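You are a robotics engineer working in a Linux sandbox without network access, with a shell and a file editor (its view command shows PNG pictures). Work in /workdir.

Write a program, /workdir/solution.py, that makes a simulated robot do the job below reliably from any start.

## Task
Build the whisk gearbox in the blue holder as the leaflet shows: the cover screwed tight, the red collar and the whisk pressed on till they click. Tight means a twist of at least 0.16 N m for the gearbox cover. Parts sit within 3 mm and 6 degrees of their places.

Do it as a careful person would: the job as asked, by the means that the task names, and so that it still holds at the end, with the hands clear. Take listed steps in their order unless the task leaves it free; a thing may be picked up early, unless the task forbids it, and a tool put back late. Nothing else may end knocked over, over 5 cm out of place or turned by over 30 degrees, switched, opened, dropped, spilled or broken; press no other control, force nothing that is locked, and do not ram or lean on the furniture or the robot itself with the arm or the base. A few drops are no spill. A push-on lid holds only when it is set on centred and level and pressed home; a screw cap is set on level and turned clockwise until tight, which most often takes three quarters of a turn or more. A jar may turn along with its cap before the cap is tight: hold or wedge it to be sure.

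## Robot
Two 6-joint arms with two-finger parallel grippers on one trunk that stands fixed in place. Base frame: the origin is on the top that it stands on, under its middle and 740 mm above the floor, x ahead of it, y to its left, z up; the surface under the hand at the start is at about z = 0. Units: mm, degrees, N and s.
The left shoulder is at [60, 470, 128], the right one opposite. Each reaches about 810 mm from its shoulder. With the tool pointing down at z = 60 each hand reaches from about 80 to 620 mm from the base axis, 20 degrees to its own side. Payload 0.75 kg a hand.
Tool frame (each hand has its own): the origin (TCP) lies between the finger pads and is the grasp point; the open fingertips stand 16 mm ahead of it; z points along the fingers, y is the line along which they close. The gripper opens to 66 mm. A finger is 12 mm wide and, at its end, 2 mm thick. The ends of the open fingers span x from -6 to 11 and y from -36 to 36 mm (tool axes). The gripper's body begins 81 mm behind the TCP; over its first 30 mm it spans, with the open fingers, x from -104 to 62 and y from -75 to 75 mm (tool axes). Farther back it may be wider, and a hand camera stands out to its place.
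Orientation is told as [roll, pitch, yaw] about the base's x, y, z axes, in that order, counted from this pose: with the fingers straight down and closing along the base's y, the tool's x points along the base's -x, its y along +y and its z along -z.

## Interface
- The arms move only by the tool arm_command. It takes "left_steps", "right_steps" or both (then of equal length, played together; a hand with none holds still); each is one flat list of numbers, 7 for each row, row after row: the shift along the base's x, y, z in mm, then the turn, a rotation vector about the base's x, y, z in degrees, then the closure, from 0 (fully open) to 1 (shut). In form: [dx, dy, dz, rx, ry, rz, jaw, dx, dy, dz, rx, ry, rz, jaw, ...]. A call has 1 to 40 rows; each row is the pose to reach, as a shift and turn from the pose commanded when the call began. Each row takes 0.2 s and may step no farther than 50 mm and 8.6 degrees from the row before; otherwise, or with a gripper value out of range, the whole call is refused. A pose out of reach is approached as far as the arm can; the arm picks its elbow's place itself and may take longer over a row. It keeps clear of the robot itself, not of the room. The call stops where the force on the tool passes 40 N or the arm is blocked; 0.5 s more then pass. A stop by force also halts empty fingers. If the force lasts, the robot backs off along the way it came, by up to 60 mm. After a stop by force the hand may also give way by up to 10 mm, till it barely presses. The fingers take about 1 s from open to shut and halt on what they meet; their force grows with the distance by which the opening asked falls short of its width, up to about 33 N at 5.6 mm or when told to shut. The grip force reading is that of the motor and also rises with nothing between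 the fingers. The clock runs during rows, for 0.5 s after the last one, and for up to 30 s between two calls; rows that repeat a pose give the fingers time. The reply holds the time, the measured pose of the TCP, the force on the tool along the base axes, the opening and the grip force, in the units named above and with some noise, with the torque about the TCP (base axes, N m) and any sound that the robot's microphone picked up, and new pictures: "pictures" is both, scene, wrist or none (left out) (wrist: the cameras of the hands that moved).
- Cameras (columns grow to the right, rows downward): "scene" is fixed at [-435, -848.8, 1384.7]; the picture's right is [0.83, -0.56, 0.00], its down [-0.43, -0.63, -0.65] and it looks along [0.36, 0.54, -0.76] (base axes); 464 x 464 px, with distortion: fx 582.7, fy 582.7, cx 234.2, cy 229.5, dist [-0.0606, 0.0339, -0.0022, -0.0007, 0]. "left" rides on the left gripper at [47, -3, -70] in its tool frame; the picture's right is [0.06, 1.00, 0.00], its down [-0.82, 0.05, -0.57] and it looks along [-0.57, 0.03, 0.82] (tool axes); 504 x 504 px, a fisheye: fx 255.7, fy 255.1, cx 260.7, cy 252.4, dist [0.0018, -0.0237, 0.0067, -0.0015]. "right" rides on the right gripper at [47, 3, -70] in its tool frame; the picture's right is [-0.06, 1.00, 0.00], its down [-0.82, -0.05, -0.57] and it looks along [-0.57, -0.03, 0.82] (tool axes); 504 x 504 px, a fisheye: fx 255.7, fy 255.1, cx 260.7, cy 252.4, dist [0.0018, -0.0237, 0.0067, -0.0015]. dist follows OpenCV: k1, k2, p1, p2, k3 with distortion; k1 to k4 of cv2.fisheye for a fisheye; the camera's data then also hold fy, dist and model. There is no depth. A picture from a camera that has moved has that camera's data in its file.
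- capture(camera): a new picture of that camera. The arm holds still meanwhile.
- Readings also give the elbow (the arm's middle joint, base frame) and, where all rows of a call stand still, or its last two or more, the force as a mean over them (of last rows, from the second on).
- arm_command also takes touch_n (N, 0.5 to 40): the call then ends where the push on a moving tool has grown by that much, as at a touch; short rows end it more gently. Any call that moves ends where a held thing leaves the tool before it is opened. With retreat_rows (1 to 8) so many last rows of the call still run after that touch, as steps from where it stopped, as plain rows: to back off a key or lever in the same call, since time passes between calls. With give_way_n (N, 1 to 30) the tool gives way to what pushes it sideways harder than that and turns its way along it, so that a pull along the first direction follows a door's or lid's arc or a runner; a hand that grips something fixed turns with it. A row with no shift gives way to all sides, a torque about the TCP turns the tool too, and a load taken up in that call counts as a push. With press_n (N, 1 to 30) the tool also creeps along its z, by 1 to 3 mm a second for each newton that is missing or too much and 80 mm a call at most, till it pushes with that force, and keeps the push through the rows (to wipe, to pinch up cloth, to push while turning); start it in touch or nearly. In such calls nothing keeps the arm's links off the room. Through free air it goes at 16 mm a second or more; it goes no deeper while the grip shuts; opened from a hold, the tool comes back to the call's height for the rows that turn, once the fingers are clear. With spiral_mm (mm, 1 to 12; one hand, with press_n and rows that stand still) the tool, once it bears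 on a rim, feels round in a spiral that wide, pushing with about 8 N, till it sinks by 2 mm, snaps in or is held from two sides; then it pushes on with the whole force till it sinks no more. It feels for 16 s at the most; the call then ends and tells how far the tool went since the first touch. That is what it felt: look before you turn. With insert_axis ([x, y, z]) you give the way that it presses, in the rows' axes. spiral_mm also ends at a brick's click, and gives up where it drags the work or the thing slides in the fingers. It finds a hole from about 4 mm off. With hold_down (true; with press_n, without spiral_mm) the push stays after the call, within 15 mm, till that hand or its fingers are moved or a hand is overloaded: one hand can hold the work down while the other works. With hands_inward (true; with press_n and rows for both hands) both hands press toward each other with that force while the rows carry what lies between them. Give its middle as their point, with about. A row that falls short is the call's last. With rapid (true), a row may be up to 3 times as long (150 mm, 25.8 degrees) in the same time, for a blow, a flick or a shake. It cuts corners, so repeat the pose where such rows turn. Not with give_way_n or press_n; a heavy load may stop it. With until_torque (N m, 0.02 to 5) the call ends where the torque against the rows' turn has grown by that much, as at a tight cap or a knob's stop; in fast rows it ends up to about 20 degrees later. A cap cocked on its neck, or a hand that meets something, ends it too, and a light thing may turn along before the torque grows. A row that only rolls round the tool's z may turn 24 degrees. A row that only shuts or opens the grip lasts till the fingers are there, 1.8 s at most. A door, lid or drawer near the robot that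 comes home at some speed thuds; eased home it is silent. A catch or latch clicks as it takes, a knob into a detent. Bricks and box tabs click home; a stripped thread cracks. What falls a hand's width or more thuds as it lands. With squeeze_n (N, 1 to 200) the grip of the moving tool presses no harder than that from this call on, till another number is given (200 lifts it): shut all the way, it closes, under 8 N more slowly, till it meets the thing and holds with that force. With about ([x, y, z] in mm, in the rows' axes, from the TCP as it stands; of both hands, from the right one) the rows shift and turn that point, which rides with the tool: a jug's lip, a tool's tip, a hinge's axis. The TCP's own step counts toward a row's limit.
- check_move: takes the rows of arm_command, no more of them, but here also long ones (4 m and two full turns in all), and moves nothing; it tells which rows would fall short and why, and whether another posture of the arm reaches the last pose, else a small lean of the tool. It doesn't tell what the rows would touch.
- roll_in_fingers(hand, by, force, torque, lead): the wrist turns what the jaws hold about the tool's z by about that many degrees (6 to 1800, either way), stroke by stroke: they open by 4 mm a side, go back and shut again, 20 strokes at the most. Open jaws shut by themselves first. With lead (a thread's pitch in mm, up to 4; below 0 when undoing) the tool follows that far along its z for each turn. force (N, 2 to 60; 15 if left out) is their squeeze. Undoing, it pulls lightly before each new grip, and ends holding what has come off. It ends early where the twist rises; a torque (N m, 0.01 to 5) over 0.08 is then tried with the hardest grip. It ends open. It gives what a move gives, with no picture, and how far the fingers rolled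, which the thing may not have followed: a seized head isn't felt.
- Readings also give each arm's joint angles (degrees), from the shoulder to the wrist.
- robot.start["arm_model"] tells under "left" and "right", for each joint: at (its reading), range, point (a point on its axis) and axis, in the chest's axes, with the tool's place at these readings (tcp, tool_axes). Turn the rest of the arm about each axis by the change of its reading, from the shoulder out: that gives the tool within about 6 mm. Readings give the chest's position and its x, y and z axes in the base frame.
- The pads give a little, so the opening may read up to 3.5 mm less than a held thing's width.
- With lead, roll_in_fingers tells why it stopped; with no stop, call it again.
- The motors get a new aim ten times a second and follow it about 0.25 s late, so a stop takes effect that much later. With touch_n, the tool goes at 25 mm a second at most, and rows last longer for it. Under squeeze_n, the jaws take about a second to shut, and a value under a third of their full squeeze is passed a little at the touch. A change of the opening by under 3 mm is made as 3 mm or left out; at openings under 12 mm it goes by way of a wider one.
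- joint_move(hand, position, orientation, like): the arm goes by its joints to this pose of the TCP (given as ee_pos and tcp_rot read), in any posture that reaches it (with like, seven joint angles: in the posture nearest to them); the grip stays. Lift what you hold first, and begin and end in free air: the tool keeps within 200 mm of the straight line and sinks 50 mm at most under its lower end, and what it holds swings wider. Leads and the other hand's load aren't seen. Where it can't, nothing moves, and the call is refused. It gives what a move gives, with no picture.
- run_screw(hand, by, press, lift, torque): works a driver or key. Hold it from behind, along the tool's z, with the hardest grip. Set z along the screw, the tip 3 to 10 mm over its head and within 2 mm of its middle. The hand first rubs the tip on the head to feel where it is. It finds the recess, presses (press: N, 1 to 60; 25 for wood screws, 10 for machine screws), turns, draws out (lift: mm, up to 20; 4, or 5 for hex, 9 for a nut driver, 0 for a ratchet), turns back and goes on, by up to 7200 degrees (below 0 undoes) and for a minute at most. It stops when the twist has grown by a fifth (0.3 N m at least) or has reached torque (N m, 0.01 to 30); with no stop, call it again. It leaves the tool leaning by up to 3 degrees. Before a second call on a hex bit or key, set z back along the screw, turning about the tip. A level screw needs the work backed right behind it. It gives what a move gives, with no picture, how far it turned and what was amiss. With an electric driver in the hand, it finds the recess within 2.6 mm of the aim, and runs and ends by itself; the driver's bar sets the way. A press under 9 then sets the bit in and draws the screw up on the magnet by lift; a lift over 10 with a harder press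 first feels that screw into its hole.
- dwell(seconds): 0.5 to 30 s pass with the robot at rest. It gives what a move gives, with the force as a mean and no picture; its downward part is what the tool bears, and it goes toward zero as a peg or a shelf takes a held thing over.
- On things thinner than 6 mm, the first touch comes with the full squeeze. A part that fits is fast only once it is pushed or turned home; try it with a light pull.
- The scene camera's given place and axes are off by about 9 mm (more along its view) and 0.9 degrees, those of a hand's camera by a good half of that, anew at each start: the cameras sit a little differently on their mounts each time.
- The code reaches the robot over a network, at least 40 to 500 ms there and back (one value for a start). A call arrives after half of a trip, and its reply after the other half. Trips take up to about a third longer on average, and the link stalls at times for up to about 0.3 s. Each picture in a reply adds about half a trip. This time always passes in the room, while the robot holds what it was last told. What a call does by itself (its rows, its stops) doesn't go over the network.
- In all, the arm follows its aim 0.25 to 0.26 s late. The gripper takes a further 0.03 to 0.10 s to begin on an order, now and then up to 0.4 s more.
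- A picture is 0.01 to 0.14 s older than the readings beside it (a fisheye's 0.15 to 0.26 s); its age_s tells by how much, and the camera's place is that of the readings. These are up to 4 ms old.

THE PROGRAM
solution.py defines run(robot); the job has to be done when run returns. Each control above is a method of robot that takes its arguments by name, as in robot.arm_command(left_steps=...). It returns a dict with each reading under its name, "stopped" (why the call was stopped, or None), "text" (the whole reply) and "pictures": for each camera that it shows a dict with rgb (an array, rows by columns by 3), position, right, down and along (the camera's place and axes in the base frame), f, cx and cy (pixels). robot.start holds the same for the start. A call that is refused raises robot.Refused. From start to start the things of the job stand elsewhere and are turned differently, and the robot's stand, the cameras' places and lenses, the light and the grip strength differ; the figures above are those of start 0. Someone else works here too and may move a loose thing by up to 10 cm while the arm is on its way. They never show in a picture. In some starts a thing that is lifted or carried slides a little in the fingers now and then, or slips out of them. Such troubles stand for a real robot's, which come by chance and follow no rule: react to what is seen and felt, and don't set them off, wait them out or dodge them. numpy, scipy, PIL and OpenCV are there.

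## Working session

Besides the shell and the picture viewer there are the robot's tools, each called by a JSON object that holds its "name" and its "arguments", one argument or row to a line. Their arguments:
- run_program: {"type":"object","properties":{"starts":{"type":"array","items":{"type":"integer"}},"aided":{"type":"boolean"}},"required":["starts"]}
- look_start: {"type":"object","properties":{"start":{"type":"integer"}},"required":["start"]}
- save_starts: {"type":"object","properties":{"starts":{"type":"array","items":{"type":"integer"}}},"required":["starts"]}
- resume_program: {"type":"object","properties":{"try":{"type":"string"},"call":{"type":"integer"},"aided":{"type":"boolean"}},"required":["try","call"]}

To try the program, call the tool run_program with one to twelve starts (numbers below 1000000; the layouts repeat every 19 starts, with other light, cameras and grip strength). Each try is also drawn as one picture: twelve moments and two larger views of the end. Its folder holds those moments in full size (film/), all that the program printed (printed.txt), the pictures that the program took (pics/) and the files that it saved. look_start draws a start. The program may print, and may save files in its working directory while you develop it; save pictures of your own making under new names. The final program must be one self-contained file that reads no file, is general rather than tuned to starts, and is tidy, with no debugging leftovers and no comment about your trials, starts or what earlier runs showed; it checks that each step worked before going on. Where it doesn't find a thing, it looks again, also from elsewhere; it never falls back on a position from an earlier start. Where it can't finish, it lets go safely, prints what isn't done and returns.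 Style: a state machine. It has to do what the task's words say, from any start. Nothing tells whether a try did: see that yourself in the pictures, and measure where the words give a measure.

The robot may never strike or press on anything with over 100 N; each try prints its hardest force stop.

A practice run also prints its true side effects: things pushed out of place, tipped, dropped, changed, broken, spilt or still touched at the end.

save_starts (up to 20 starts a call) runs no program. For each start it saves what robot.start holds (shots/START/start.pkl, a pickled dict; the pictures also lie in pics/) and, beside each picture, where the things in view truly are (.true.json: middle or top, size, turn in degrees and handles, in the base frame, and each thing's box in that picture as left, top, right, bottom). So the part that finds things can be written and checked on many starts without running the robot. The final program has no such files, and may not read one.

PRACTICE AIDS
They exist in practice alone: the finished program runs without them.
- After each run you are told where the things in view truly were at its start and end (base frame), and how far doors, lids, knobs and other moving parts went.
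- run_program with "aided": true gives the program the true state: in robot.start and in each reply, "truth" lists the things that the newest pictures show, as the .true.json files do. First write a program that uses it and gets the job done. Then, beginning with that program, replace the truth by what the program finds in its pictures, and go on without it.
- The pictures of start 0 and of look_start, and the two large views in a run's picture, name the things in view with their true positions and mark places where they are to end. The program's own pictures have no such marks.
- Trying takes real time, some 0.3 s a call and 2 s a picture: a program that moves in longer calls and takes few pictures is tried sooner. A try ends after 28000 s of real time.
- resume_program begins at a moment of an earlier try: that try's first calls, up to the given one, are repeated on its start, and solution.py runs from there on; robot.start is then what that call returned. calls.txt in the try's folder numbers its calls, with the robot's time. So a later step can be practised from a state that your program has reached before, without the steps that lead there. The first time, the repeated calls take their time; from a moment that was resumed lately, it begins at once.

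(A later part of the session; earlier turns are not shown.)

{"name": "run_program", "arguments": {
  "starts": [0,1,2,3,5,6,7,8,9,10,13,16],
  "aided": true
}}

```text
start 0: the program ran to its end; ended at 190 s after 57 calls; force stops 0; side effects: none; picture: runs/034_start0/film.png
truly, at the start (base frame, mm): brass pinion middle [438.0, 190.0, 9.0], turned 21.0 degrees; yellow bell gear middle [124.0, -207.0, 17.0], turned -64.0 degrees; pin deck middle [168.0, -297.0, 17.0], turned -64.0 degrees; spindle gear middle [210.0, -165.0, 24.0], turned -64.0 degrees; brass bush middle [348.0, 318.0, 9.0], turned -83.0 degrees; spindle bearing middle [356.0, 253.0, 8.0], turned -83.0 degrees; white planet gear middle [225.0, 304.0, 9.0], turned -83.0 degrees; black planet gear middle [287.0, 311.0, 9.0], turned -83.0 degrees; white planet gear middle [233.0, 239.0, 9.0], turned -83.0 degrees; black planet gear middle [294.0, 246.0, 9.0], turned -83.0 degrees; white planet gear middle [240.0, 174.0, 9.0], turned -83.0 degrees; black planet gear middle [302.0, 182.0, 9.0], turned -83.0 degrees; gearbox cover middle [254.0, -255.0, 38.0], turned -64.0 degrees; nose collar middle [363.0, 189.0, 9.0], turned -83.0 degrees; wire whisk middle [388.0, -29.0, 23.0], turned -51.0 degrees; blue gear tray middle [294.0, 246.0, 8.0], turned -83.0 degrees
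truly, at the end (base frame, mm): brass pinion middle [250.0, 10.0, 36.0], turned -103.0 degrees; yellow bell gear middle [124.0, -207.0, 17.0], turned -64.0 degrees; pin deck middle [168.0, -297.0, 17.0], turned -64.0 degrees; spindle gear middle [210.0, -165.0, 24.0], turned -64.0 degrees; brass bush middle [348.0, 318.0, 9.0], turned -83.0 degrees; spindle bearing middle [356.0, 253.0, 8.0], turned -83.0 degrees; white planet gear middle [225.0, 304.0, 9.0], turned -83.0 degrees; black planet gear middle [287.0, 311.0, 9.0], turned -83.0 degrees; white planet gear middle [233.0, 239.0, 9.0], turned -83.0 degrees; black planet gear middle [294.0, 246.0, 9.0], turned -83.0 degrees; white planet gear middle [240.0, 174.0, 9.0], turned -83.0 degrees; black planet gear middle [302.0, 182.0, 9.0], turned -83.0 degrees; gearbox cover middle [254.0, -255.0, 38.0], turned -64.0 degrees; nose collar middle [363.0, 189.0, 9.0], turned -83.0 degrees; wire whisk middle [388.0, -29.0, 23.0], turned -51.0 degrees; gear base middle [250.0, 10.0, 26.0], turned -90.0 degrees
Trouble: the brass pinion is not where it was seen
Trouble: the brass pinion has fallen over

start 1: the program ran to its end; ended at 401 s after 130 calls; force stops 0; side effects: none; picture: runs/034_start1/film.png
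truly, at the start (base frame, mm): brass pinion middle [413.0, -211.0, 9.0], turned 154.0 degrees; yellow bell gear middle [208.0, -237.0, 17.0], turned -101.0 degrees; pin deck middle [189.0, -335.0, 17.0], turned -101.0 degrees; spindle gear middle [301.0, -255.0, 24.0], turned -101.0 degrees; brass bush middle [248.0, 237.0, 9.0], turned -123.0 degrees; spindle bearing middle [212.0, 183.0, 8.0], turned -123.0 degrees; white planet gear middle [143.0, 305.0, 9.0], turned -123.0 degrees; black planet gear middle [196.0, 271.0, 9.0], turned -123.0 degrees; white planet gear middle [108.0, 250.0, 9.0], turned -123.0 degrees; black planet gear middle [160.0, 216.0, 9.0], turned -123.0 degrees; white planet gear middle [73.0, 196.0, 9.0], turned -123.0 degrees; black planet gear middle [125.0, 162.0, 9.0], turned -123.0 degrees; gearbox cover middle [282.0, -353.0, 38.0], turned -101.0 degrees; nose collar middle [177.0, 128.0, 9.0], turned -123.0 degrees; wire whisk middle [291.0, -158.0, 15.0], turned -104.0 degrees; gear base middle [200.0, -40.0, 26.0], turned -90.0 degrees
truly, at the end (base frame, mm): brass pinion middle [419.0, -114.0, 6.0], turned -125.0 degrees; yellow bell gear middle [208.0, -237.0, 17.0], turned -101.0 degrees; pin deck middle [189.0, -335.0, 17.0], turned -101.0 degrees; spindle gear middle [301.0, -255.0, 24.0], turned -101.0 degrees; brass bush middle [248.0, 237.0, 9.0], turned -123.0 degrees; spindle bearing middle [212.0, 183.0, 8.0], turned -123.0 degrees; white planet gear middle [143.0, 305.0, 9.0], turned -123.0 degrees; black planet gear middle [196.0, 271.0, 9.0], turned -123.0 degrees; white planet gear middle [108.0, 250.0, 9.0], turned -123.0 degrees; black planet gear middle [160.0, 216.0, 9.0], turned -123.0 degrees; white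 planet gear middle [73.0, 196.0, 9.0], turned -123.0 degrees; black planet gear middle [125.0, 162.0, 9.0], turned -123.0 degrees; gearbox cover middle [282.0, -353.0, 38.0], turned -101.0 degrees; nose collar middle [177.0, 128.0, 9.0], turned -123.0 degrees; wire whisk middle [291.0, -158.0, 15.0], turned -104.0 degrees; white gear tray middle [242.0, -294.0, 8.0], turned -101.0 degrees
Trouble: the brass pinion is not where it was seen
Trouble: the brass pinion has fallen over
Trouble: the fingers shut to 0 mm on the brass pinion
Trouble: the brass pinion has fallen over
Trouble: the fingers shut to 0 mm on the brass pinion
Trouble: the brass pinion has fallen over
Trouble: the fingers shut to 0 mm on the brass pinion
Trouble: the brass pinion has fallen over
Trouble: the fingers shut to 0 mm on the brass pinion
Trouble: the brass pinion has fallen over
Trouble: the fingers shut to 0 mm on the brass pinion
Trouble: the brass pinion has fallen over
Trouble: the fingers shut to 0 mm on the brass pinion
Trouble: the brass pinion has fallen over
Trouble: the fingers shut to 0 mm on the brass pinion
Not done: set the brass pinion, set the white planet gear, set the white planet gear, set the white planet gear, set the yellow bell gear, set the pin deck, set the black planet gear, set the black planet gear, set the black planet gear, set the spindle gear, set the brass bush, set the spindle bearing, set the gearbox cover, set the nose collar, set the wire whisk

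start 2: the program ran to its end; ended at 200 s after 65 calls; force stops 0; side effects: none; picture: runs/034_start2/film.png
truly, at the start (base frame, mm): brass pinion middle [162.0, -147.0, 9.0], turned -139.0 degrees; yellow bell gear middle [258.0, -210.0, 17.0], turned -85.0 degrees; pin deck middle [266.0, -310.0, 17.0], turned -85.0 degrees; spindle gear middle [352.0, -202.0, 24.0], turned -85.0 degrees; brass bush middle [337.0, 323.0, 9.0], turned -92.0 degrees; spindle bearing middle [334.0, 258.0, 8.0], turned -92.0 degrees; white planet gear middle [213.0, 328.0, 9.0], turned -92.0 degrees; black planet gear middle [275.0, 326.0, 9.0], turned -92.0 degrees; white planet gear middle [210.0, 263.0, 9.0], turned -92.0 degrees; black planet gear middle [272.0, 261.0, 9.0], turned -92.0 degrees; white planet gear middle [208.0, 198.0, 9.0], turned -92.0 degrees; black planet gear middle [270.0, 196.0, 9.0], turned -92.0 degrees; gearbox cover middle [361.0, -302.0, 38.0], turned -85.0 degrees; nose collar middle [332.0, 194.0, 9.0], turned -92.0 degrees; wire whisk middle [358.0, 39.0, 15.0], turned -91.0 degrees; white gear tray middle [307.0, -256.0, 8.0], turned -85.0 degrees
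truly, at the end (base frame, mm): brass pinion middle [226.0, -19.0, 26.0], turned 104.0 degrees; yellow bell gear middle [258.0, -210.0, 17.0], turned -85.0 degrees; pin deck middle [266.0, -310.0, 17.0], turned -85.0 degrees; spindle gear middle [352.0, -202.0, 24.0], turned -85.0 degrees; brass bush middle [337.0, 323.0, 9.0], turned -92.0 degrees; spindle bearing middle [334.0, 258.0, 8.0], turned -92.0 degrees; white planet gear middle [213.0, 328.0, 9.0], turned -92.0 degrees; black planet gear middle [275.0, 326.0, 9.0], turned -92.0 degrees; white planet gear middle [210.0, 263.0, 9.0], turned -92.0 degrees; black planet gear middle [272.0, 261.0, 9.0], turned -92.0 degrees; white planet gear middle [208.0, 198.0, 9.0], turned -92.0 degrees; black planet gear middle [270.0, 196.0, 9.0], turned -92.0 degrees; gearbox cover middle [361.0, -302.0, 38.0], turned -85.0 degrees; nose collar middle [332.0, 194.0, 9.0], turned -92.0 degrees; wire whisk middle [358.0, 39.0, 15.0], turned -91.0 degrees; blue gear tray middle [272.0, 261.0, 8.0], turned -92.0 degrees
Trouble: the brass pinion is not where it was seen
Trouble: the brass pinion has fallen over
Trouble: stopped in row 37 (right hand): the held thing left the tool; the commanded pose is now the measured one
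Trouble: a place is out of reach
Trouble: a place is out of reach
Trouble: a place is out of reach
Trouble: a place is out of reach
Trouble: a place is out of reach
Trouble: a place is out of reach
Trouble: a place is out of reach
Trouble: a place is out of reach
Trouble: a place is out of reach
Trouble: a place is out of reach
Trouble: a place is out of reach
Trouble: a place is out of reach
Trouble: a place is out of reach
Not done: set the brass pinion, set the white planet gear, set the white planet gear, set the white planet gear, set the yellow bell gear, set the pin deck, set the black planet gear, set the black planet gear, set the black planet gear, set the spindle gear, set the brass bush, set the spindle bearing, set the gearbox cover, set the nose collar, set the wire whisk

start 3: the program ran to its end; ended at 194 s after 52 calls; force stops 0; side effects: none; picture: runs/034_start3/film.png
truly, at the start (base frame, mm): brass pinion middle [322.0, -48.0, 9.0], turned -71.0 degrees; yellow bell gear middle [194.0, -212.0, 17.0], turned -87.0 degrees; pin deck middle [199.0, -312.0, 17.0], turned -87.0 degrees; spindle gear middle [289.0, -207.0, 24.0], turned -87.0 degrees; brass bush middle [315.0, 363.0, 9.0], turned -83.0 degrees; spindle bearing middle [324.0, 298.0, 8.0], turned -83.0 degrees; white planet gear middle [193.0, 347.0, 9.0], turned -83.0 degrees; black planet gear middle [254.0, 355.0, 9.0], turned -83.0 degrees; white planet gear middle [201.0, 282.0, 9.0], turned -83.0 degrees; black planet gear middle [262.0, 290.0, 9.0], turned -83.0 degrees; white planet gear middle [209.0, 218.0, 9.0], turned -83.0 degrees; black planet gear middle [271.0, 226.0, 9.0], turned -83.0 degrees; gearbox cover middle [294.0, -307.0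, 38.0], turned -87.0 degrees; nose collar middle [332.0, 234.0, 9.0], turned -83.0 degrees; wire whisk middle [299.0, 115.0, 15.0], turned -125.0 degrees; blue gear tray middle [262.0, 290.0, 8.0], turned -83.0 degrees
truly, at the end (base frame, mm): brass pinion middle [250.0, 10.0, 36.0], turned 121.0 degrees; yellow bell gear middle [194.0, -212.0, 17.0], turned -87.0 degrees; pin deck middle [199.0, -312.0, 17.0], turned -87.0 degrees; spindle gear middle [289.0, -207.0, 24.0], turned -87.0 degrees; brass bush middle [315.0, 363.0, 9.0], turned -83.0 degrees; spindle bearing middle [324.0, 298.0, 8.0], turned -83.0 degrees; white planet gear middle [193.0, 347.0, 9.0], turned -83.0 degrees; black planet gear middle [254.0, 355.0, 9.0], turned -83.0 degrees; white planet gear middle [201.0, 282.0, 9.0], turned -83.0 degrees; black planet gear middle [262.0, 290.0, 9.0], turned -83.0 degrees; white planet gear middle [209.0, 218.0, 9.0], turned -83.0 degrees; black planet gear middle [271.0, 226.0, 9.0], turned -83.0 degrees; gearbox cover middle [294.0, -307.0, 38.0], turned -87.0 degrees; nose collar middle [332.0, 234.0, 9.0], turned -83.0 degrees; wire whisk middle [299.0, 115.0, 15.0], turned -125.0 degrees; gear base middle [250.0, 10.0, 26.0], turned -90.0 degrees
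Trouble: the brass pinion is not where it was seen
Trouble: the brass pinion has fallen over

start 5: the program ran to its end; ended at 365 s after 118 calls; force stops 0; side effects: none; picture: runs/034_start5/film.png
truly, at the start (base frame, mm): brass pinion middle [461.0, 98.0, 9.0], turned 29.0 degrees; yellow bell gear middle [188.0, -182.0, 17.0], turned -109.0 degrees; pin deck middle [156.0, -276.0, 17.0], turned -109.0 degrees; spindle gear middle [278.0, -212.0, 24.0], turned -109.0 degrees; brass bush middle [217.0, 325.0, 9.0], turned -72.0 degrees; spindle bearing middle [237.0, 263.0, 8.0], turned -72.0 degrees; white planet gear middle [99.0, 286.0, 9.0], turned -72.0 degrees; black planet gear middle [158.0, 306.0, 9.0], turned -72.0 degrees; white planet gear middle [119.0, 224.0, 9.0], turned -72.0 degrees; black planet gear middle [178.0, 244.0, 9.0], turned -72.0 degrees; white planet gear middle [140.0, 163.0, 9.0], turned -72.0 degrees; black planet gear middle [199.0, 182.0, 9.0], turned -72.0 degrees; gearbox cover middle [246.0, -307.0, 38.0], turned -109.0 degrees; nose collar middle [258.0, 201.0, 9.0], turned -72.0 degrees; wire whisk middle [347.0, -44.0, 24.0], turned 61.0 degrees; gear base middle [250.0, 10.0, 26.0], turned -90.0 degrees
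truly, at the end (base frame, mm): brass pinion middle [250.0, 10.0, 36.0], turned -117.0 degrees; yellow bell gear middle [188.0, -182.0, 17.0], turned -109.0 degrees; pin deck middle [156.0, -276.0, 17.0], turned -109.0 degrees; spindle gear middle [278.0, -212.0, 24.0], turned -109.0 degrees; brass bush middle [217.0, 325.0, 9.0], turned -72.0 degrees; spindle bearing middle [237.0, 263.0, 8.0], turned -72.0 degrees; white planet gear middle [99.0, 286.0, 9.0], turned -72.0 degrees; black planet gear middle [158.0, 306.0, 9.0], turned -72.0 degrees; white planet gear middle [119.0, 224.0, 9.0], turned -72.0 degrees; black planet gear middle [178.0, 244.0, 9.0], turned -72.0 degrees; white planet gear middle [140.0, 163.0, 9.0], turned -72.0 degrees; black planet gear middle [199.0, 182.0, 9.0], turned -72.0 degrees; gearbox cover middle [246.0, -307.0, 38.0], turned -109.0 degrees; nose collar middle [258.0, 201.0, 9.0], turned -72.0 degrees; wire whisk middle [347.0, -44.0, 24.0], turned 61.0 degrees; gear base middle [250.0, 10.0, 26.0], turned -90.0 degrees
Trouble: the brass pinion is not where it was seen
Trouble: the fingers shut to 0 mm on the brass pinion
Trouble: the brass pinion has fallen over
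Trouble: the fingers shut to 0 mm on the brass pinion
Trouble: the brass pinion has fallen over
Trouble: the fingers shut to 0 mm on the brass pinion
Trouble: the brass pinion has fallen over
Trouble: the fingers shut to 0 mm on the brass pinion
Trouble: the brass pinion has fallen over

start 6: the program ran to its end; ended at 421 s after 122 calls; force stops 0; side effects: none; picture: runs/034_start6/film.png
truly, at the start (base frame, mm): brass pinion middle [377.0, 267.0, 9.0], turned 56.0 degrees; yellow bell gear middle [188.0, -247.0, 17.0], turned -82.0 degrees; pin deck middle [201.0, -346.0, 17.0], turned -82.0 degrees; spindle gear middle [282.0, -234.0, 24.0], turned -82.0 degrees; brass bush middle [267.0, 309.0, 9.0], turned -79.0 degrees; spindle bearing middle [280.0, 246.0, 8.0], turned -79.0 degrees; white planet gear middle [146.0, 285.0, 9.0], turned -79.0 degrees; black planet gear middle [206.0, 297.0, 9.0], turned -79.0 degrees; white planet gear middle [158.0, 221.0, 9.0], turned -79.0 degrees; black planet gear middle [219.0, 233.0, 9.0], turned -79.0 degrees; white planet gear middle [171.0, 157.0, 9.0], turned -79.0 degrees; black planet gear middle [232.0, 170.0, 9.0], turned -79.0 degrees; gearbox cover middle [296.0, -333.0, 38.0], turned -82.0 degrees; nose collar middle [293.0, 182.0, 9.0], turned -79.0 degrees; wire whisk middle [175.0, -121.0, 15.0], turned -132.0 degrees; whisk block middle [325.0, -40.0, 9.0], turned -90.0 degrees
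truly, at the end (base frame, mm): brass pinion middle [393.0, 281.0, 6.0], turned -30.0 degrees; yellow bell gear middle [188.0, -247.0, 17.0], turned -82.0 degrees; pin deck middle [201.0, -346.0, 17.0], turned -82.0 degrees; spindle gear middle [282.0, -234.0, 24.0], turned -82.0 degrees; brass bush middle [267.0, 309.0, 9.0], turned -79.0 degrees; spindle bearing middle [280.0, 246.0, 8.0], turned -79.0 degrees; white planet gear middle [146.0, 285.0, 9.0], turned -79.0 degrees; black planet gear middle [206.0, 297.0, 9.0], turned -79.0 degrees; white planet gear middle [158.0, 221.0, 9.0], turned -79.0 degrees; black planet gear middle [219.0, 233.0, 9.0], turned -79.0 degrees; white planet gear middle [171.0, 157.0, 9.0], turned -79.0 degrees; black planet gear middle [232.0, 170.0, 9.0], turned -79.0 degrees; gearbox cover middle [296.0, -333.0, 38.0], turned -82.0 degrees; nose collar middle [293.0, 182.0, 9.0], turned -79.0 degrees; wire whisk middle [175.0, -121.0, 15.0], turned -132.0 degrees; white gear tray middle [239.0, -290.0, 8.0], turned -82.0 degrees
Trouble: the brass pinion is not where it was seen
Trouble: the brass pinion has fallen over
Trouble: the fingers shut to 0 mm on the brass pinion
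Trouble: the brass pinion has fallen over
Trouble: the fingers shut to 0 mm on the brass pinion
Trouble: the brass pinion has fallen over
Trouble: the fingers shut to 0 mm on the brass pinion
Trouble: the brass pinion has fallen over
Trouble: the fingers shut to 0 mm on the brass pinion
Trouble: the brass pinion has fallen over
Trouble: the fingers shut to 0 mm on the brass pinion
Trouble: the brass pinion has fallen over
Trouble: the fingers shut to 0 mm on the brass pinion
Trouble: the brass pinion has fallen over
Not done: set the brass pinion, set the white planet gear, set the white planet gear, set the white planet gear, set the yellow bell gear, set the pin deck, set the black planet gear, set the black planet gear, set the black planet gear, set the spindle gear, set the brass bush, set the spindle bearing, set the gearbox cover, set the nose collar, set the wire whisk

start 7: the program ran to its end; ended at 448 s after 142 calls; force stops 0; side effects: none; picture: runs/034_start7/film.png
truly, at the start (base frame, mm): brass pinion middle [298.0, 62.0, 9.0], turned 93.0 degrees; yellow bell gear middle [225.0, -177.0, 17.0], turned -126.0 degrees; pin deck middle [166.0, -257.0, 17.0], turned -126.0 degrees; spindle gear middle [302.0, -233.0, 24.0], turned -126.0 degrees; brass bush middle [372.0, 300.0, 9.0], turned -90.0 degrees; spindle bearing middle [372.0, 235.0, 8.0], turned -90.0 degrees; white planet gear middle [248.0, 300.0, 9.0], turned -90.0 degrees; black planet gear middle [310.0, 300.0, 9.0], turned -90.0 degrees; white planet gear middle [248.0, 235.0, 9.0], turned -90.0 degrees; black planet gear middle [310.0, 235.0, 9.0], turned -90.0 degrees; white planet gear middle [248.0, 170.0, 9.0], turned -90.0 degrees; black planet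 gear middle [310.0, 170.0, 9.0], turned -90.0 degrees; gearbox cover middle [243.0, -313.0, 38.0], turned -126.0 degrees; nose collar middle [372.0, 170.0, 9.0], turned -90.0 degrees; wire whisk middle [126.0, 12.0, 15.0], turned 158.0 degrees; blue gear tray middle [310.0, 235.0, 8.0], turned -90.0 degrees
truly, at the end (base frame, mm): brass pinion middle [258.0, 99.0, 6.0], turned -92.0 degrees; yellow bell gear middle [225.0, -177.0, 17.0], turned -126.0 degrees; pin deck middle [166.0, -257.0, 17.0], turned -126.0 degrees; spindle gear middle [302.0, -233.0, 24.0], turned -126.0 degrees; brass bush middle [372.0, 300.0, 9.0], turned -90.0 degrees; spindle bearing middle [372.0, 235.0, 8.0], turned -90.0 degrees; white planet gear middle [248.0, 300.0, 9.0], turned -90.0 degrees; black planet gear middle [310.0, 300.0, 9.0], turned -90.0 degrees; white planet gear middle [248.0, 235.0, 9.0], turned -90.0 degrees; black planet gear middle [310.0, 235.0, 9.0], turned -90.0 degrees; white planet gear middle [248.0, 170.0, 9.0], turned -90.0 degrees; black planet gear middle [310.0, 170.0, 9.0], turned -90.0 degrees; gearbox cover middle [243.0, -313.0, 38.0], turned -126.0 degrees; nose collar middle [372.0, 170.0, 9.0], turned -90.0 degrees; wire whisk middle [126.0, 12.0, 15.0], turned 158.0 degrees; white gear tray middle [232.0, -244.0, 8.0], turned -126.0 degrees
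Trouble: the brass pinion is not where it was seen
Trouble: the brass pinion has fallen over
Trouble: the fingers shut to 0 mm on the brass pinion
Trouble: the brass pinion has fallen over
Trouble: the fingers shut to 0 mm on the brass pinion
Trouble: the brass pinion has fallen over
Trouble: the fingers shut to 0 mm on the brass pinion
Trouble: the brass pinion has fallen over
Trouble: the fingers shut to 0 mm on the brass pinion
Trouble: the brass pinion has fallen over
Trouble: the fingers shut to 0 mm on the brass pinion
Trouble: the brass pinion has fallen over
Trouble: the fingers shut to 0 mm on the brass pinion
Trouble: the brass pinion is not where it was seen
Trouble: the brass pinion has fallen over
Not done: set the brass pinion, set the white planet gear, set the white planet gear, set the white planet gear, set the yellow bell gear, set the pin deck, set the black planet gear, set the black planet gear, set the black planet gear, set the spindle gear, set the brass bush, set the spindle bearing, set the gearbox cover, set the nose collar, set the wire whisk

start 8: the program ran to its end; ended at 531 s after 156 calls; force stops 0; side effects: none; picture: runs/034_start8/film.png
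truly, at the start (base frame, mm): brass pinion middle [123.0, -81.0, 9.0], turned 138.0 degrees; yellow bell gear middle [267.0, -314.0, 17.0], turned -79.0 degrees; pin deck middle [286.0, -412.0, 17.0], turned -79.0 degrees; spindle gear middle [361.0, -297.0, 24.0], turned -79.0 degrees; brass bush middle [340.0, 240.0, 9.0], turned -92.0 degrees; spindle bearing middle [337.0, 175.0, 8.0], turned -92.0 degrees; white planet gear middle [216.0, 246.0, 9.0], turned -92.0 degrees; black planet gear middle [278.0, 243.0, 9.0], turned -92.0 degrees; white planet gear middle [213.0, 181.0, 9.0], turned -92.0 degrees; black planet gear middle [275.0, 178.0, 9.0], turned -92.0 degrees; white planet gear middle [211.0, 116.0, 9.0], turned -92.0 degrees; black planet gear middle [273.0, 113.0, 9.0], turned -92.0 degrees; gearbox cover middle [379.0, -395.0, 38.0], turned -79.0 degrees; nose collar middle [335.0, 110.0, 9.0], turned -92.0 degrees; wire whisk middle [21.0, -205.0, 15.0], turned -168.0 degrees; blue gear tray middle [275.0, 178.0, 8.0], turned -92.0 degrees
truly, at the end (base frame, mm): brass pinion middle [103.0, -133.0, 6.0], turned 10.0 degrees; yellow bell gear middle [267.0, -314.0, 17.0], turned -79.0 degrees; pin deck middle [286.0, -412.0, 17.0], turned -79.0 degrees; spindle gear middle [361.0, -297.0, 24.0], turned -79.0 degrees; brass bush middle [340.0, 240.0, 9.0], turned -92.0 degrees; spindle bearing middle [337.0, 175.0, 8.0], turned -92.0 degrees; white planet gear middle [216.0, 246.0, 9.0], turned -92.0 degrees; black planet gear middle [278.0, 243.0, 9.0], turned -92.0 degrees; white planet gear middle [213.0, 181.0, 9.0], turned -92.0 degrees; black planet gear middle [275.0, 178.0, 9.0], turned -92.0 degrees; white planet gear middle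 [211.0, 116.0, 9.0], turned -92.0 degrees; black planet gear middle [273.0, 113.0, 9.0], turned -92.0 degrees; gearbox cover middle [379.0, -395.0, 38.0], turned -79.0 degrees; nose collar middle [335.0, 110.0, 9.0], turned -92.0 degrees; wire whisk middle [21.0, -205.0, 15.0], turned -168.0 degrees; white gear tray middle [321.0, -355.0, 8.0], turned -79.0 degrees
Trouble: the brass pinion is not where it was seen
Trouble: the brass pinion has fallen over
Trouble: the brass pinion does not go on
Trouble: the fingers shut to 0 mm on the brass pinion
Trouble: the brass pinion has fallen over
Trouble: the fingers shut to 0 mm on the brass pinion
Trouble: the brass pinion has fallen over
Trouble: the fingers shut to 0 mm on the brass pinion
Trouble: the brass pinion has fallen over
Trouble: the fingers shut to 0 mm on the brass pinion
Trouble: the brass pinion has fallen over
Trouble: the fingers shut to 0 mm on the brass pinion
Trouble: the brass pinion has fallen over
Trouble: the fingers shut to 0 mm on the brass pinion
Trouble: the brass pinion has fallen over
Not done: set the brass pinion, set the white planet gear, set the white planet gear, set the white planet gear, set the yellow bell gear, set the pin deck, set the black planet gear, set the black planet gear, set the black planet gear, set the spindle gear, set the brass bush, set the spindle bearing, set the gearbox cover, set the nose collar, set the wire whisk

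start 9: the program ran to its end; ended at 196 s after 63 calls; force stops 0; side effects: none; picture: runs/034_start9/film.png
truly, at the start (base frame, mm): brass pinion middle [157.0, 64.0, 9.0], turned 10.0 degrees; yellow bell gear middle [159.0, -164.0, 17.0], turned -112.0 degrees; pin deck middle [122.0, -257.0, 17.0], turned -112.0 degrees; spindle gear middle [247.0, -199.0, 24.0], turned -112.0 degrees; brass bush middle [394.0, 327.0, 9.0], turned -105.0 degrees; spindle bearing middle [377.0, 264.0, 8.0], turned -105.0 degrees; white planet gear middle [274.0, 360.0, 9.0], turned -105.0 degrees; black planet gear middle [334.0, 343.0, 9.0], turned -105.0 degrees; white planet gear middle [257.0, 297.0, 9.0], turned -105.0 degrees; black planet gear middle [317.0, 281.0, 9.0], turned -105.0 degrees; white planet gear middle [240.0, 234.0, 9.0], turned -105.0 degrees; black planet gear middle [299.0, 218.0, 9.0], turned -105.0 degrees; gearbox cover middle [210.0, -292.0, 38.0], turned -112.0 degrees; nose collar middle [359.0, 201.0, 9.0], turned -105.0 degrees; wire whisk middle [401.0, 27.0, 23.0], turned -23.0 degrees; whisk block middle [348.0, 20.0, 9.0], turned -84.0 degrees
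truly, at the end (base frame, mm): brass pinion middle [250.0, 10.0, 36.0], turned -73.0 degrees; yellow bell gear middle [159.0, -164.0, 17.0], turned -112.0 degrees; pin deck middle [122.0, -257.0, 17.0], turned -112.0 degrees; spindle gear middle [247.0, -199.0, 24.0], turned -112.0 degrees; brass bush middle [394.0, 327.0, 9.0], turned -105.0 degrees; spindle bearing middle [377.0, 264.0, 8.0], turned -105.0 degrees; white planet gear middle [274.0, 360.0, 9.0], turned -105.0 degrees; black planet gear middle [334.0, 343.0, 9.0], turned -105.0 degrees; white planet gear middle [257.0, 297.0, 9.0], turned -105.0 degrees; black planet gear middle [317.0, 281.0, 9.0], turned -105.0 degrees; white planet gear middle [240.0, 234.0, 9.0], turned -105.0 degrees; black planet gear middle [299.0, 218.0, 9.0], turned -105.0 degrees; gearbox cover middle [210.0, -292.0, 38.0], turned -112.0 degrees; nose collar middle [359.0, 201.0, 9.0], turned -105.0 degrees; wire whisk middle [401.0, 27.0, 23.0], turned -23.0 degrees; gear base middle [250.0, 10.0, 26.0], turned -91.0 degrees
Trouble: the brass pinion is not where it was seen
Trouble: the brass pinion has fallen over

start 10: the program ran to its end; ended at 266 s after 89 calls; force stops 0; side effects: none; picture: runs/034_start10/film.png
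truly, at the start (base frame, mm): brass pinion middle [450.0, 160.0, 9.0], turned -124.0 degrees; yellow bell gear middle [243.0, -200.0, 17.0], turned -84.0 degrees; pin deck middle [252.0, -300.0, 17.0], turned -84.0 degrees; spindle gear middle [337.0, -191.0, 24.0], turned -84.0 degrees; brass bush middle [358.0, 339.0, 9.0], turned -82.0 degrees; spindle bearing middle [368.0, 275.0, 8.0], turned -82.0 degrees; white planet gear middle [236.0, 321.0, 9.0], turned -82.0 degrees; black planet gear middle [297.0, 330.0, 9.0], turned -82.0 degrees; white planet gear middle [245.0, 257.0, 9.0], turned -82.0 degrees; black planet gear middle [306.0, 266.0, 9.0], turned -82.0 degrees; white planet gear middle [254.0, 193.0, 9.0], turned -82.0 degrees; black planet gear middle [315.0, 201.0, 9.0], turned -82.0 degrees; gearbox cover middle [347.0, -290.0, 38.0], turned -84.0 degrees; nose collar middle [377.0, 210.0, 9.0], turned -82.0 degrees; wire whisk middle [405.0, 2.0, 24.0], turned -40.0 degrees; blue gear tray middle [306.0, 266.0, 8.0], turned -82.0 degrees
truly, at the end (base frame, mm): brass pinion middle [323.0, 106.0, 6.0], turned 90.0 degrees; yellow bell gear middle [243.0, -200.0, 17.0], turned -84.0 degrees; pin deck middle [252.0, -300.0, 17.0], turned -84.0 degrees; spindle gear middle [337.0, -191.0, 24.0], turned -84.0 degrees; brass bush middle [358.0, 339.0, 9.0], turned -82.0 degrees; spindle bearing middle [368.0, 275.0, 8.0], turned -82.0 degrees; white planet gear middle [236.0, 321.0, 9.0], turned -82.0 degrees; black planet gear middle [297.0, 330.0, 9.0], turned -82.0 degrees; white planet gear middle [245.0, 257.0, 9.0], turned -82.0 degrees; black planet gear middle [306.0, 266.0, 9.0], turned -82.0 degrees; white planet gear middle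 [254.0, 193.0, 9.0], turned -82.0 degrees; black planet gear middle [315.0, 201.0, 9.0], turned -82.0 degrees; gearbox cover middle [347.0, -290.0, 38.0], turned -84.0 degrees; nose collar middle [377.0, 210.0, 9.0], turned -82.0 degrees; wire whisk middle [405.0, 2.0, 24.0], turned -40.0 degrees; blue gear tray middle [306.0, 266.0, 8.0], turned -82.0 degrees
Trouble: the brass pinion is not where it was seen
Trouble: the brass pinion has fallen over
Trouble: the fingers shut to 0 mm on the brass pinion
Trouble: the brass pinion has fallen over
Trouble: the fingers shut to 0 mm on the brass pinion
Trouble: the brass pinion has fallen over
Trouble: the brass pinion is not where it was seen
Trouble: the arm falls short
Trouble: the arm falls short
Trouble: the arm falls short
Trouble: the arm falls short
Trouble: the arm falls short
Trouble: the arm falls short
Trouble: the arm falls short
Trouble: the arm falls short
Not done: set the brass pinion, set the white planet gear, set the white planet gear, set the white planet gear, set the yellow bell gear, set the pin deck, set the black planet gear, set the black planet gear, set the black planet gear, set the spindle gear, set the brass bush, set the spindle bearing, set the gearbox cover, set the nose collar, set the wire whisk

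start 13: the program ran to its end; ended at 464 s after 159 calls; force stops 0; side effects: none; picture: runs/034_start13/film.png
truly, at the start (base frame, mm): brass pinion middle [444.0, -14.0, 9.0], turned -167.0 degrees; yellow bell gear middle [148.0, -212.0, 17.0], turned -70.0 degrees; pin deck middle [182.0, -306.0, 17.0], turned -70.0 degrees; spindle gear middle [238.0, -180.0, 24.0], turned -70.0 degrees; brass bush middle [306.0, 318.0, 9.0], turned -109.0 degrees; spindle bearing middle [285.0, 257.0, 8.0], turned -109.0 degrees; white planet gear middle [189.0, 359.0, 9.0], turned -109.0 degrees; black planet gear middle [247.0, 338.0, 9.0], turned -109.0 degrees; white planet gear middle [168.0, 297.0, 9.0], turned -109.0 degrees; black planet gear middle [226.0, 277.0, 9.0], turned -109.0 degrees; white planet gear middle [146.0, 236.0, 9.0], turned -109.0 degrees; black planet gear middle [205.0, 215.0, 9.0], turned -109.0 degrees; gearbox cover middle [271.0, -274.0, 38.0], turned -70.0 degrees; nose collar middle [264.0, 195.0, 9.0], turned -109.0 degrees; wire whisk middle [425.0, -173.0, 15.0], turned 38.0 degrees; whisk block middle [375.0, 10.0, 9.0], turned -90.0 degrees
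truly, at the end (base frame, mm): brass pinion middle [448.0, -5.0, 6.0], turned 82.0 degrees; yellow bell gear middle [148.0, -212.0, 17.0], turned -70.0 degrees; pin deck middle [182.0, -306.0, 17.0], turned -70.0 degrees; spindle gear middle [238.0, -180.0, 24.0], turned -70.0 degrees; brass bush middle [306.0, 318.0, 9.0], turned -109.0 degrees; spindle bearing middle [285.0, 257.0, 8.0], turned -109.0 degrees; black planet gear middle [247.0, 338.0, 9.0], turned -109.0 degrees; white planet gear middle [168.0, 297.0, 9.0], turned -109.0 degrees; black planet gear middle [226.0, 277.0, 9.0], turned -109.0 degrees; white planet gear middle [146.0, 236.0, 9.0], turned -109.0 degrees; black planet gear middle [205.0, 215.0, 9.0], turned -109.0 degrees; gearbox cover middle [271.0, -274.0, 38.0], turned -70.0 degrees; nose collar middle [264.0, 195.0, 9.0], turned -109.0 degrees; wire whisk middle [425.0, -173.0, 15.0], turned 38.0 degrees; blue gear tray middle [226.0, 277.0, 8.0], turned -109.0 degrees; white gear tray middle [207.0, -244.0, 8.0], turned -70.0 degrees
Trouble: the brass pinion is not where it was seen
Trouble: the brass pinion is not where it was seen
Trouble: the brass pinion has fallen over
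Trouble: the fingers shut to 0 mm on the brass pinion
Trouble: the brass pinion has fallen over
Trouble: the fingers shut to 0 mm on the brass pinion
Trouble: the brass pinion has fallen over
Trouble: the fingers shut to 0 mm on the brass pinion
Trouble: the brass pinion has fallen over
Trouble: the fingers shut to 0 mm on the brass pinion
Trouble: the brass pinion has fallen over
Trouble: the fingers shut to 0 mm on the brass pinion
Trouble: the brass pinion has fallen over
Trouble: the fingers shut to 0 mm on the brass pinion
Trouble: the brass pinion has fallen over
Not done: set the brass pinion, set the white planet gear, set the white planet gear, set the white planet gear, set the yellow bell gear, set the pin deck, set the black planet gear, set the black planet gear, set the black planet gear, set the spindle gear, set the brass bush, set the spindle bearing, set the gearbox cover, set the nose collar, set the wire whisk

start 16: the program ran to its end; ended at 476 s after 169 calls; force stops 0; side effects: none; picture: runs/034_start16/film.png
truly, at the start (base frame, mm): brass pinion middle [361.0, 7.0, 9.0], turned -162.0 degrees; yellow bell gear middle [210.0, -307.0, 17.0], turned -74.0 degrees; pin deck middle [238.0, -403.0, 17.0], turned -74.0 degrees; spindle gear middle [301.0, -281.0, 24.0], turned -74.0 degrees; brass bush middle [292.0, 241.0, 9.0], turned -99.0 degrees; spindle bearing middle [282.0, 177.0, 8.0], turned -99.0 degrees; white planet gear middle [169.0, 260.0, 9.0], turned -99.0 degrees; black planet gear middle [231.0, 251.0, 9.0], turned -99.0 degrees; white planet gear middle [159.0, 196.0, 9.0], turned -99.0 degrees; black planet gear middle [220.0, 187.0, 9.0], turned -99.0 degrees; white planet gear middle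 [149.0, 132.0, 9.0], turned -99.0 degrees; black planet gear middle [210.0, 122.0, 9.0], turned -99.0 degrees; gearbox cover middle [329.0, -377.0, 38.0], turned -74.0 degrees; nose collar middle [272.0, 113.0, 9.0], turned -99.0 degrees; wire whisk middle [346.0, -132.0, 24.0], turned 138.0 degrees; whisk block middle [375.0, -90.0, 9.0], turned -90.0 degrees
truly, at the end (base frame, mm): brass pinion middle [434.0, 17.0, 6.0], turned 179.0 degrees; yellow bell gear middle [210.0, -307.0, 17.0], turned -74.0 degrees; pin deck middle [238.0, -403.0, 17.0], turned -74.0 degrees; spindle gear middle [301.0, -281.0, 24.0], turned -74.0 degrees; brass bush middle [292.0, 241.0, 9.0], turned -99.0 degrees; spindle bearing middle [282.0, 177.0, 8.0], turned -99.0 degrees; white planet gear middle [169.0, 260.0, 9.0], turned -99.0 degrees; black planet gear middle [231.0, 251.0, 9.0], turned -99.0 degrees; white planet gear middle [159.0, 196.0, 9.0], turned -99.0 degrees; black planet gear middle [220.0, 187.0, 9.0], turned -99.0 degrees; white planet gear middle [149.0, 132.0, 9.0], turned -99.0 degrees; black planet gear middle [210.0, 122.0, 9.0], turned -99.0 degrees; gearbox cover middle [329.0, -377.0, 38.0], turned -74.0 degrees; nose collar middle [272.0, 113.0, 9.0], turned -99.0 degrees; wire whisk middle [346.0, -132.0, 24.0], turned 138.0 degrees; white gear tray middle [267.0, -342.0, 8.0], turned -74.0 degrees
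Trouble: the brass pinion is not where it was seen
Trouble: the brass pinion has fallen over
Trouble: the fingers shut to 0 mm on the brass pinion
Trouble: the fingers shut to 0 mm on the brass pinion
Trouble: the brass pinion has fallen over
Trouble: the fingers shut to 0 mm on the brass pinion
Trouble: the brass pinion has fallen over
Trouble: the fingers shut to 0 mm on the brass pinion
Trouble: the brass pinion has fallen over
Trouble: the fingers shut to 0 mm on the brass pinion
Trouble: the brass pinion has fallen over
Trouble: something is in the way of the hand
Trouble: the fingers shut to 0 mm on the brass pinion
Trouble: something is in the way of the hand
Trouble: the brass pinion has fallen over
Not done: set the brass pinion, set the white planet gear, set the white planet gear, set the white planet gear, set the yellow bell gear, set the pin deck, set the black planet gear, set the black planet gear, set the black planet gear, set the spindle gear, set the brass bush, set the spindle bearing, set the gearbox cover, set the nose collar, set the wire whisk
```

```bash
cd /workdir
f(){ echo == $1; awk -v a=$2 -v b=$3 '$1>=a && $1<=b' runs/034_start$1/out.txt | grep -v back_off | sed -E 's/ +/ /g; s/ t ?[0-9.]+ / /; s/(brass pinion|the) //g; s/F\[[^]]*\] //' | cut -c1-150 | grep -v "search"; }; f 1 28 60; f 6 28 58; f 7 30 56;  f 0 28 60; f 2 28 66
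```

```text
== 1
 32 carry r op 26.2 lean0 miss[ 42.1 -258. 141.1] held[-1.5 0.2 24.8] tilt37.2 TRUE[417, -114, 6] z-2 tilt90 yaw-131 
34 TROUBLE in approach is not where it was seen presence0.01 NO
 35 approach r op 30.1 lean38 at[ 417.3 -208.8 -1.4] TRUE[417, -114, 6] z-2 tilt90 yaw-131 
41 TROUBLE in approach has fallen over presence0.32
 44 approach r op 30.1 lean38 at[ 421.8 -115.2 8.3] lying135 TRUE[417, -114, 6] z-2 tilt90 yaw-131 presence0.44 
 45 close_in r op 30.1 lean38 at[ 417.1 -110. 10.2] lying135 TRUE[417, -114, 6] z-2 tilt90 yaw-131 presence0.51 
47 TROUBLE in grasp fingers shut to 0 mm on brass pinion
 49 approach r op 0.0 lean38 at[ 417.1 -110. 10.2] lying135 TRUE[417, -114, 6] z-2 tilt90 yaw-131 
53 TROUBLE in approach has fallen over presence0.30
 56 approach r op 30.1 lean38 at[ 423. -117.7 7.1] lying135 TRUE[417, -114, 6] z-2 tilt90 yaw-131 presence0.40 
 57 close_in r op 30.1 lean38 at[ 422.6 -115.9 7.6] lying135 TRUE[417, -114, 6] z-2 tilt90 yaw-131 presence0.46 
59 TROUBLE in grasp fingers shut to 0 mm on brass pinion
== 6
29 TROUBLE in approach has fallen over presence0.84
 32 approach l op 30.1 lean38 at[456.5 293.8 22.2] lying-90 TRUE[460, 296, 9] z0 tilt180 yaw158 presence0.79 
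 33 close_in l op 30.1 lean38 at[456.7 294. 22. ] lying-90 TRUE[460, 296, 9] z0 tilt180 yaw158 presence0.74 
 35 grasp l op 9.7 lean38 held[11.5 -0.1 3.4] INDIRECT TRUE[459, 296, 9] z0 tilt180 yaw157 
 42 put_down l op 25.9 lean53 at[396. 290.4 6.3] lying-120 TRUE[392, 281, 6] z-1 tilt90 yaw-30 
 45 approach l op 29.9 lean52 at[391.7 285.6 9.3] lying-120 TRUE[392, 281, 6] z-1 tilt90 yaw-30 presence0.40 
 46 close_in l op 29.9 lean52 at[391.4 284.3 9.2] lying-120 TRUE[392, 281, 6] z-1 tilt90 yaw-30 presence0.40 
48 TROUBLE in grasp fingers shut to 0 mm on brass pinion
 50 approach l op 0.0 lean52 at[391.4 284.3 9.2] lying-120 TRUE[393, 281, 6] z-1 tilt90 yaw-30 
54 TROUBLE in approach has fallen over presence0.64
 57 approach l op 30.1 lean52 at[393.5 287.1 9. ] lying-120 TRUE[393, 281, 6] z-1 tilt90 yaw-30 presence0.40 
 58 close_in l op 30.1 lean52 at[391.6 282.6 9.9] lying-120 TRUE[393, 281, 6] z-1 tilt90 yaw-30 presence0.47 
== 7
 34 carry l op 25.9 lean1 miss[ 3.5 287. 140.2] held[-5.9 -0. 25.5] tilt37.4 TRUE[259, 98, 6] z0 tilt90 yaw-91 
36 TROUBLE in approach is not where it was seen presence0.01 NO
 38 approach l op 30.1 lean38 at[290.5 61. -2.2] TRUE[259, 98, 6] z0 tilt90 yaw-91 
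42 TROUBLE in approach has fallen over presence0.49
 45 approach l op 17.9 lean39 at[246.6 97.3 12.7] lying0 TRUE[259, 98, 6] z0 tilt90 yaw-91 presence0.42 
 46 close_in l op 17.9 lean39 at[253.4 96.3 14.3] lying0 TRUE[259, 98, 6] z0 tilt90 yaw-91 presence0.55 
48 TROUBLE in grasp fingers shut to 0 mm on brass pinion
 50 approach l op 0.0 lean39 at[253.4 96.3 14.3] lying0 TRUE[259, 98, 6] z0 tilt90 yaw-91 
54 TROUBLE in approach has fallen over presence0.57
== 0
 35 carry l op 26.1 lean1 miss[-11.4 297.5 138.4] held[-3.3 -0. 26.1] tilt37.0 TRUE[459, 264, 6] z-1 tilt90 yaw-168 
37 TROUBLE in approach is not where it was seen presence0.01 NO
 38 approach l op 23.1 lean37 at[449. 179.6 -0.1] TRUE[459, 264, 6] z-1 tilt90 yaw-168 
42 TROUBLE in approach has fallen over presence0.55
 45 approach l op 29.7 lean51 at[474.3 248.8 8.5] lying105 TRUE[459, 264, 6] z-1 tilt90 yaw-168 presence0.48 
 46 close_in l op 29.7 lean52 at[474.3 248.9 8.3] lying105 TRUE[459, 264, 6] z-1 tilt90 yaw-168 presence0.48 
 48 grasp l op 9.9 lean52 held[-5.3 0.1 28.4] TRUE[460, 264, 6] z-1 tilt90 yaw-165 
 50 carry l op 9.9 lean38 miss[ 0.2 -0.2 15. ] held[-5.3 0.1 28.4] tilt0.3 TRUE[248, 10, 60] z51 tilt0 yaw-104 
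 53 aim l op 9.9 miss[ 0.5 -0.6 3.6] held[-3.7 -0. 29.1] tilt0.1 TRUE[250, 10, 49] z40 tilt1 yaw-104 
 54 land l op 9.9 miss[ 0.2 0.1 -3.9] held[-3.7 -0. 29.1] tilt0.4 TRUE[250, 10, 41] z32 tilt1 yaw-103 
 57 release l op 16.8 TRUE[250, 10, 36] z27 tilt0 yaw-103 bras[ 0.4 -0.2 0. ]fit1.00 showing0.85 
== 2
 33 carry r op 25.9 lean0 miss[ -2.8 -306.1 139.4] held[-3.2 -0. 25. ] tilt37.6 TRUE[144, -228, 6] z-2 tilt90 yaw72 
35 TROUBLE in approach is not where it was seen presence0.01 NO
 36 approach r op 30.1 lean38 at[ 160.4 -148. -0.2] TRUE[144, -228, 6] z-2 tilt90 yaw72 
40 TROUBLE in approach has fallen over presence0.48
 43 approach r op 30.1 lean45 at[ 136.5 -225.4 10.4] lying-15 TRUE[144, -228, 6] z-2 tilt90 yaw72 presence0.47 
 44 close_in r op 30.1 lean45 at[ 138.2 -226. 8.3] lying-15 TRUE[144, -228, 6] z-2 tilt90 yaw72 presence0.54 
 46 grasp r op 9.9 lean45 held[-4.2 0.5 20.2] TRUE[143, -228, 6] z-2 tilt90 yaw69 
48 TROUBLE in carry stopped in row 37 (right hand): held thing left tool; commanded pose is now measured one
 65 finish 
```

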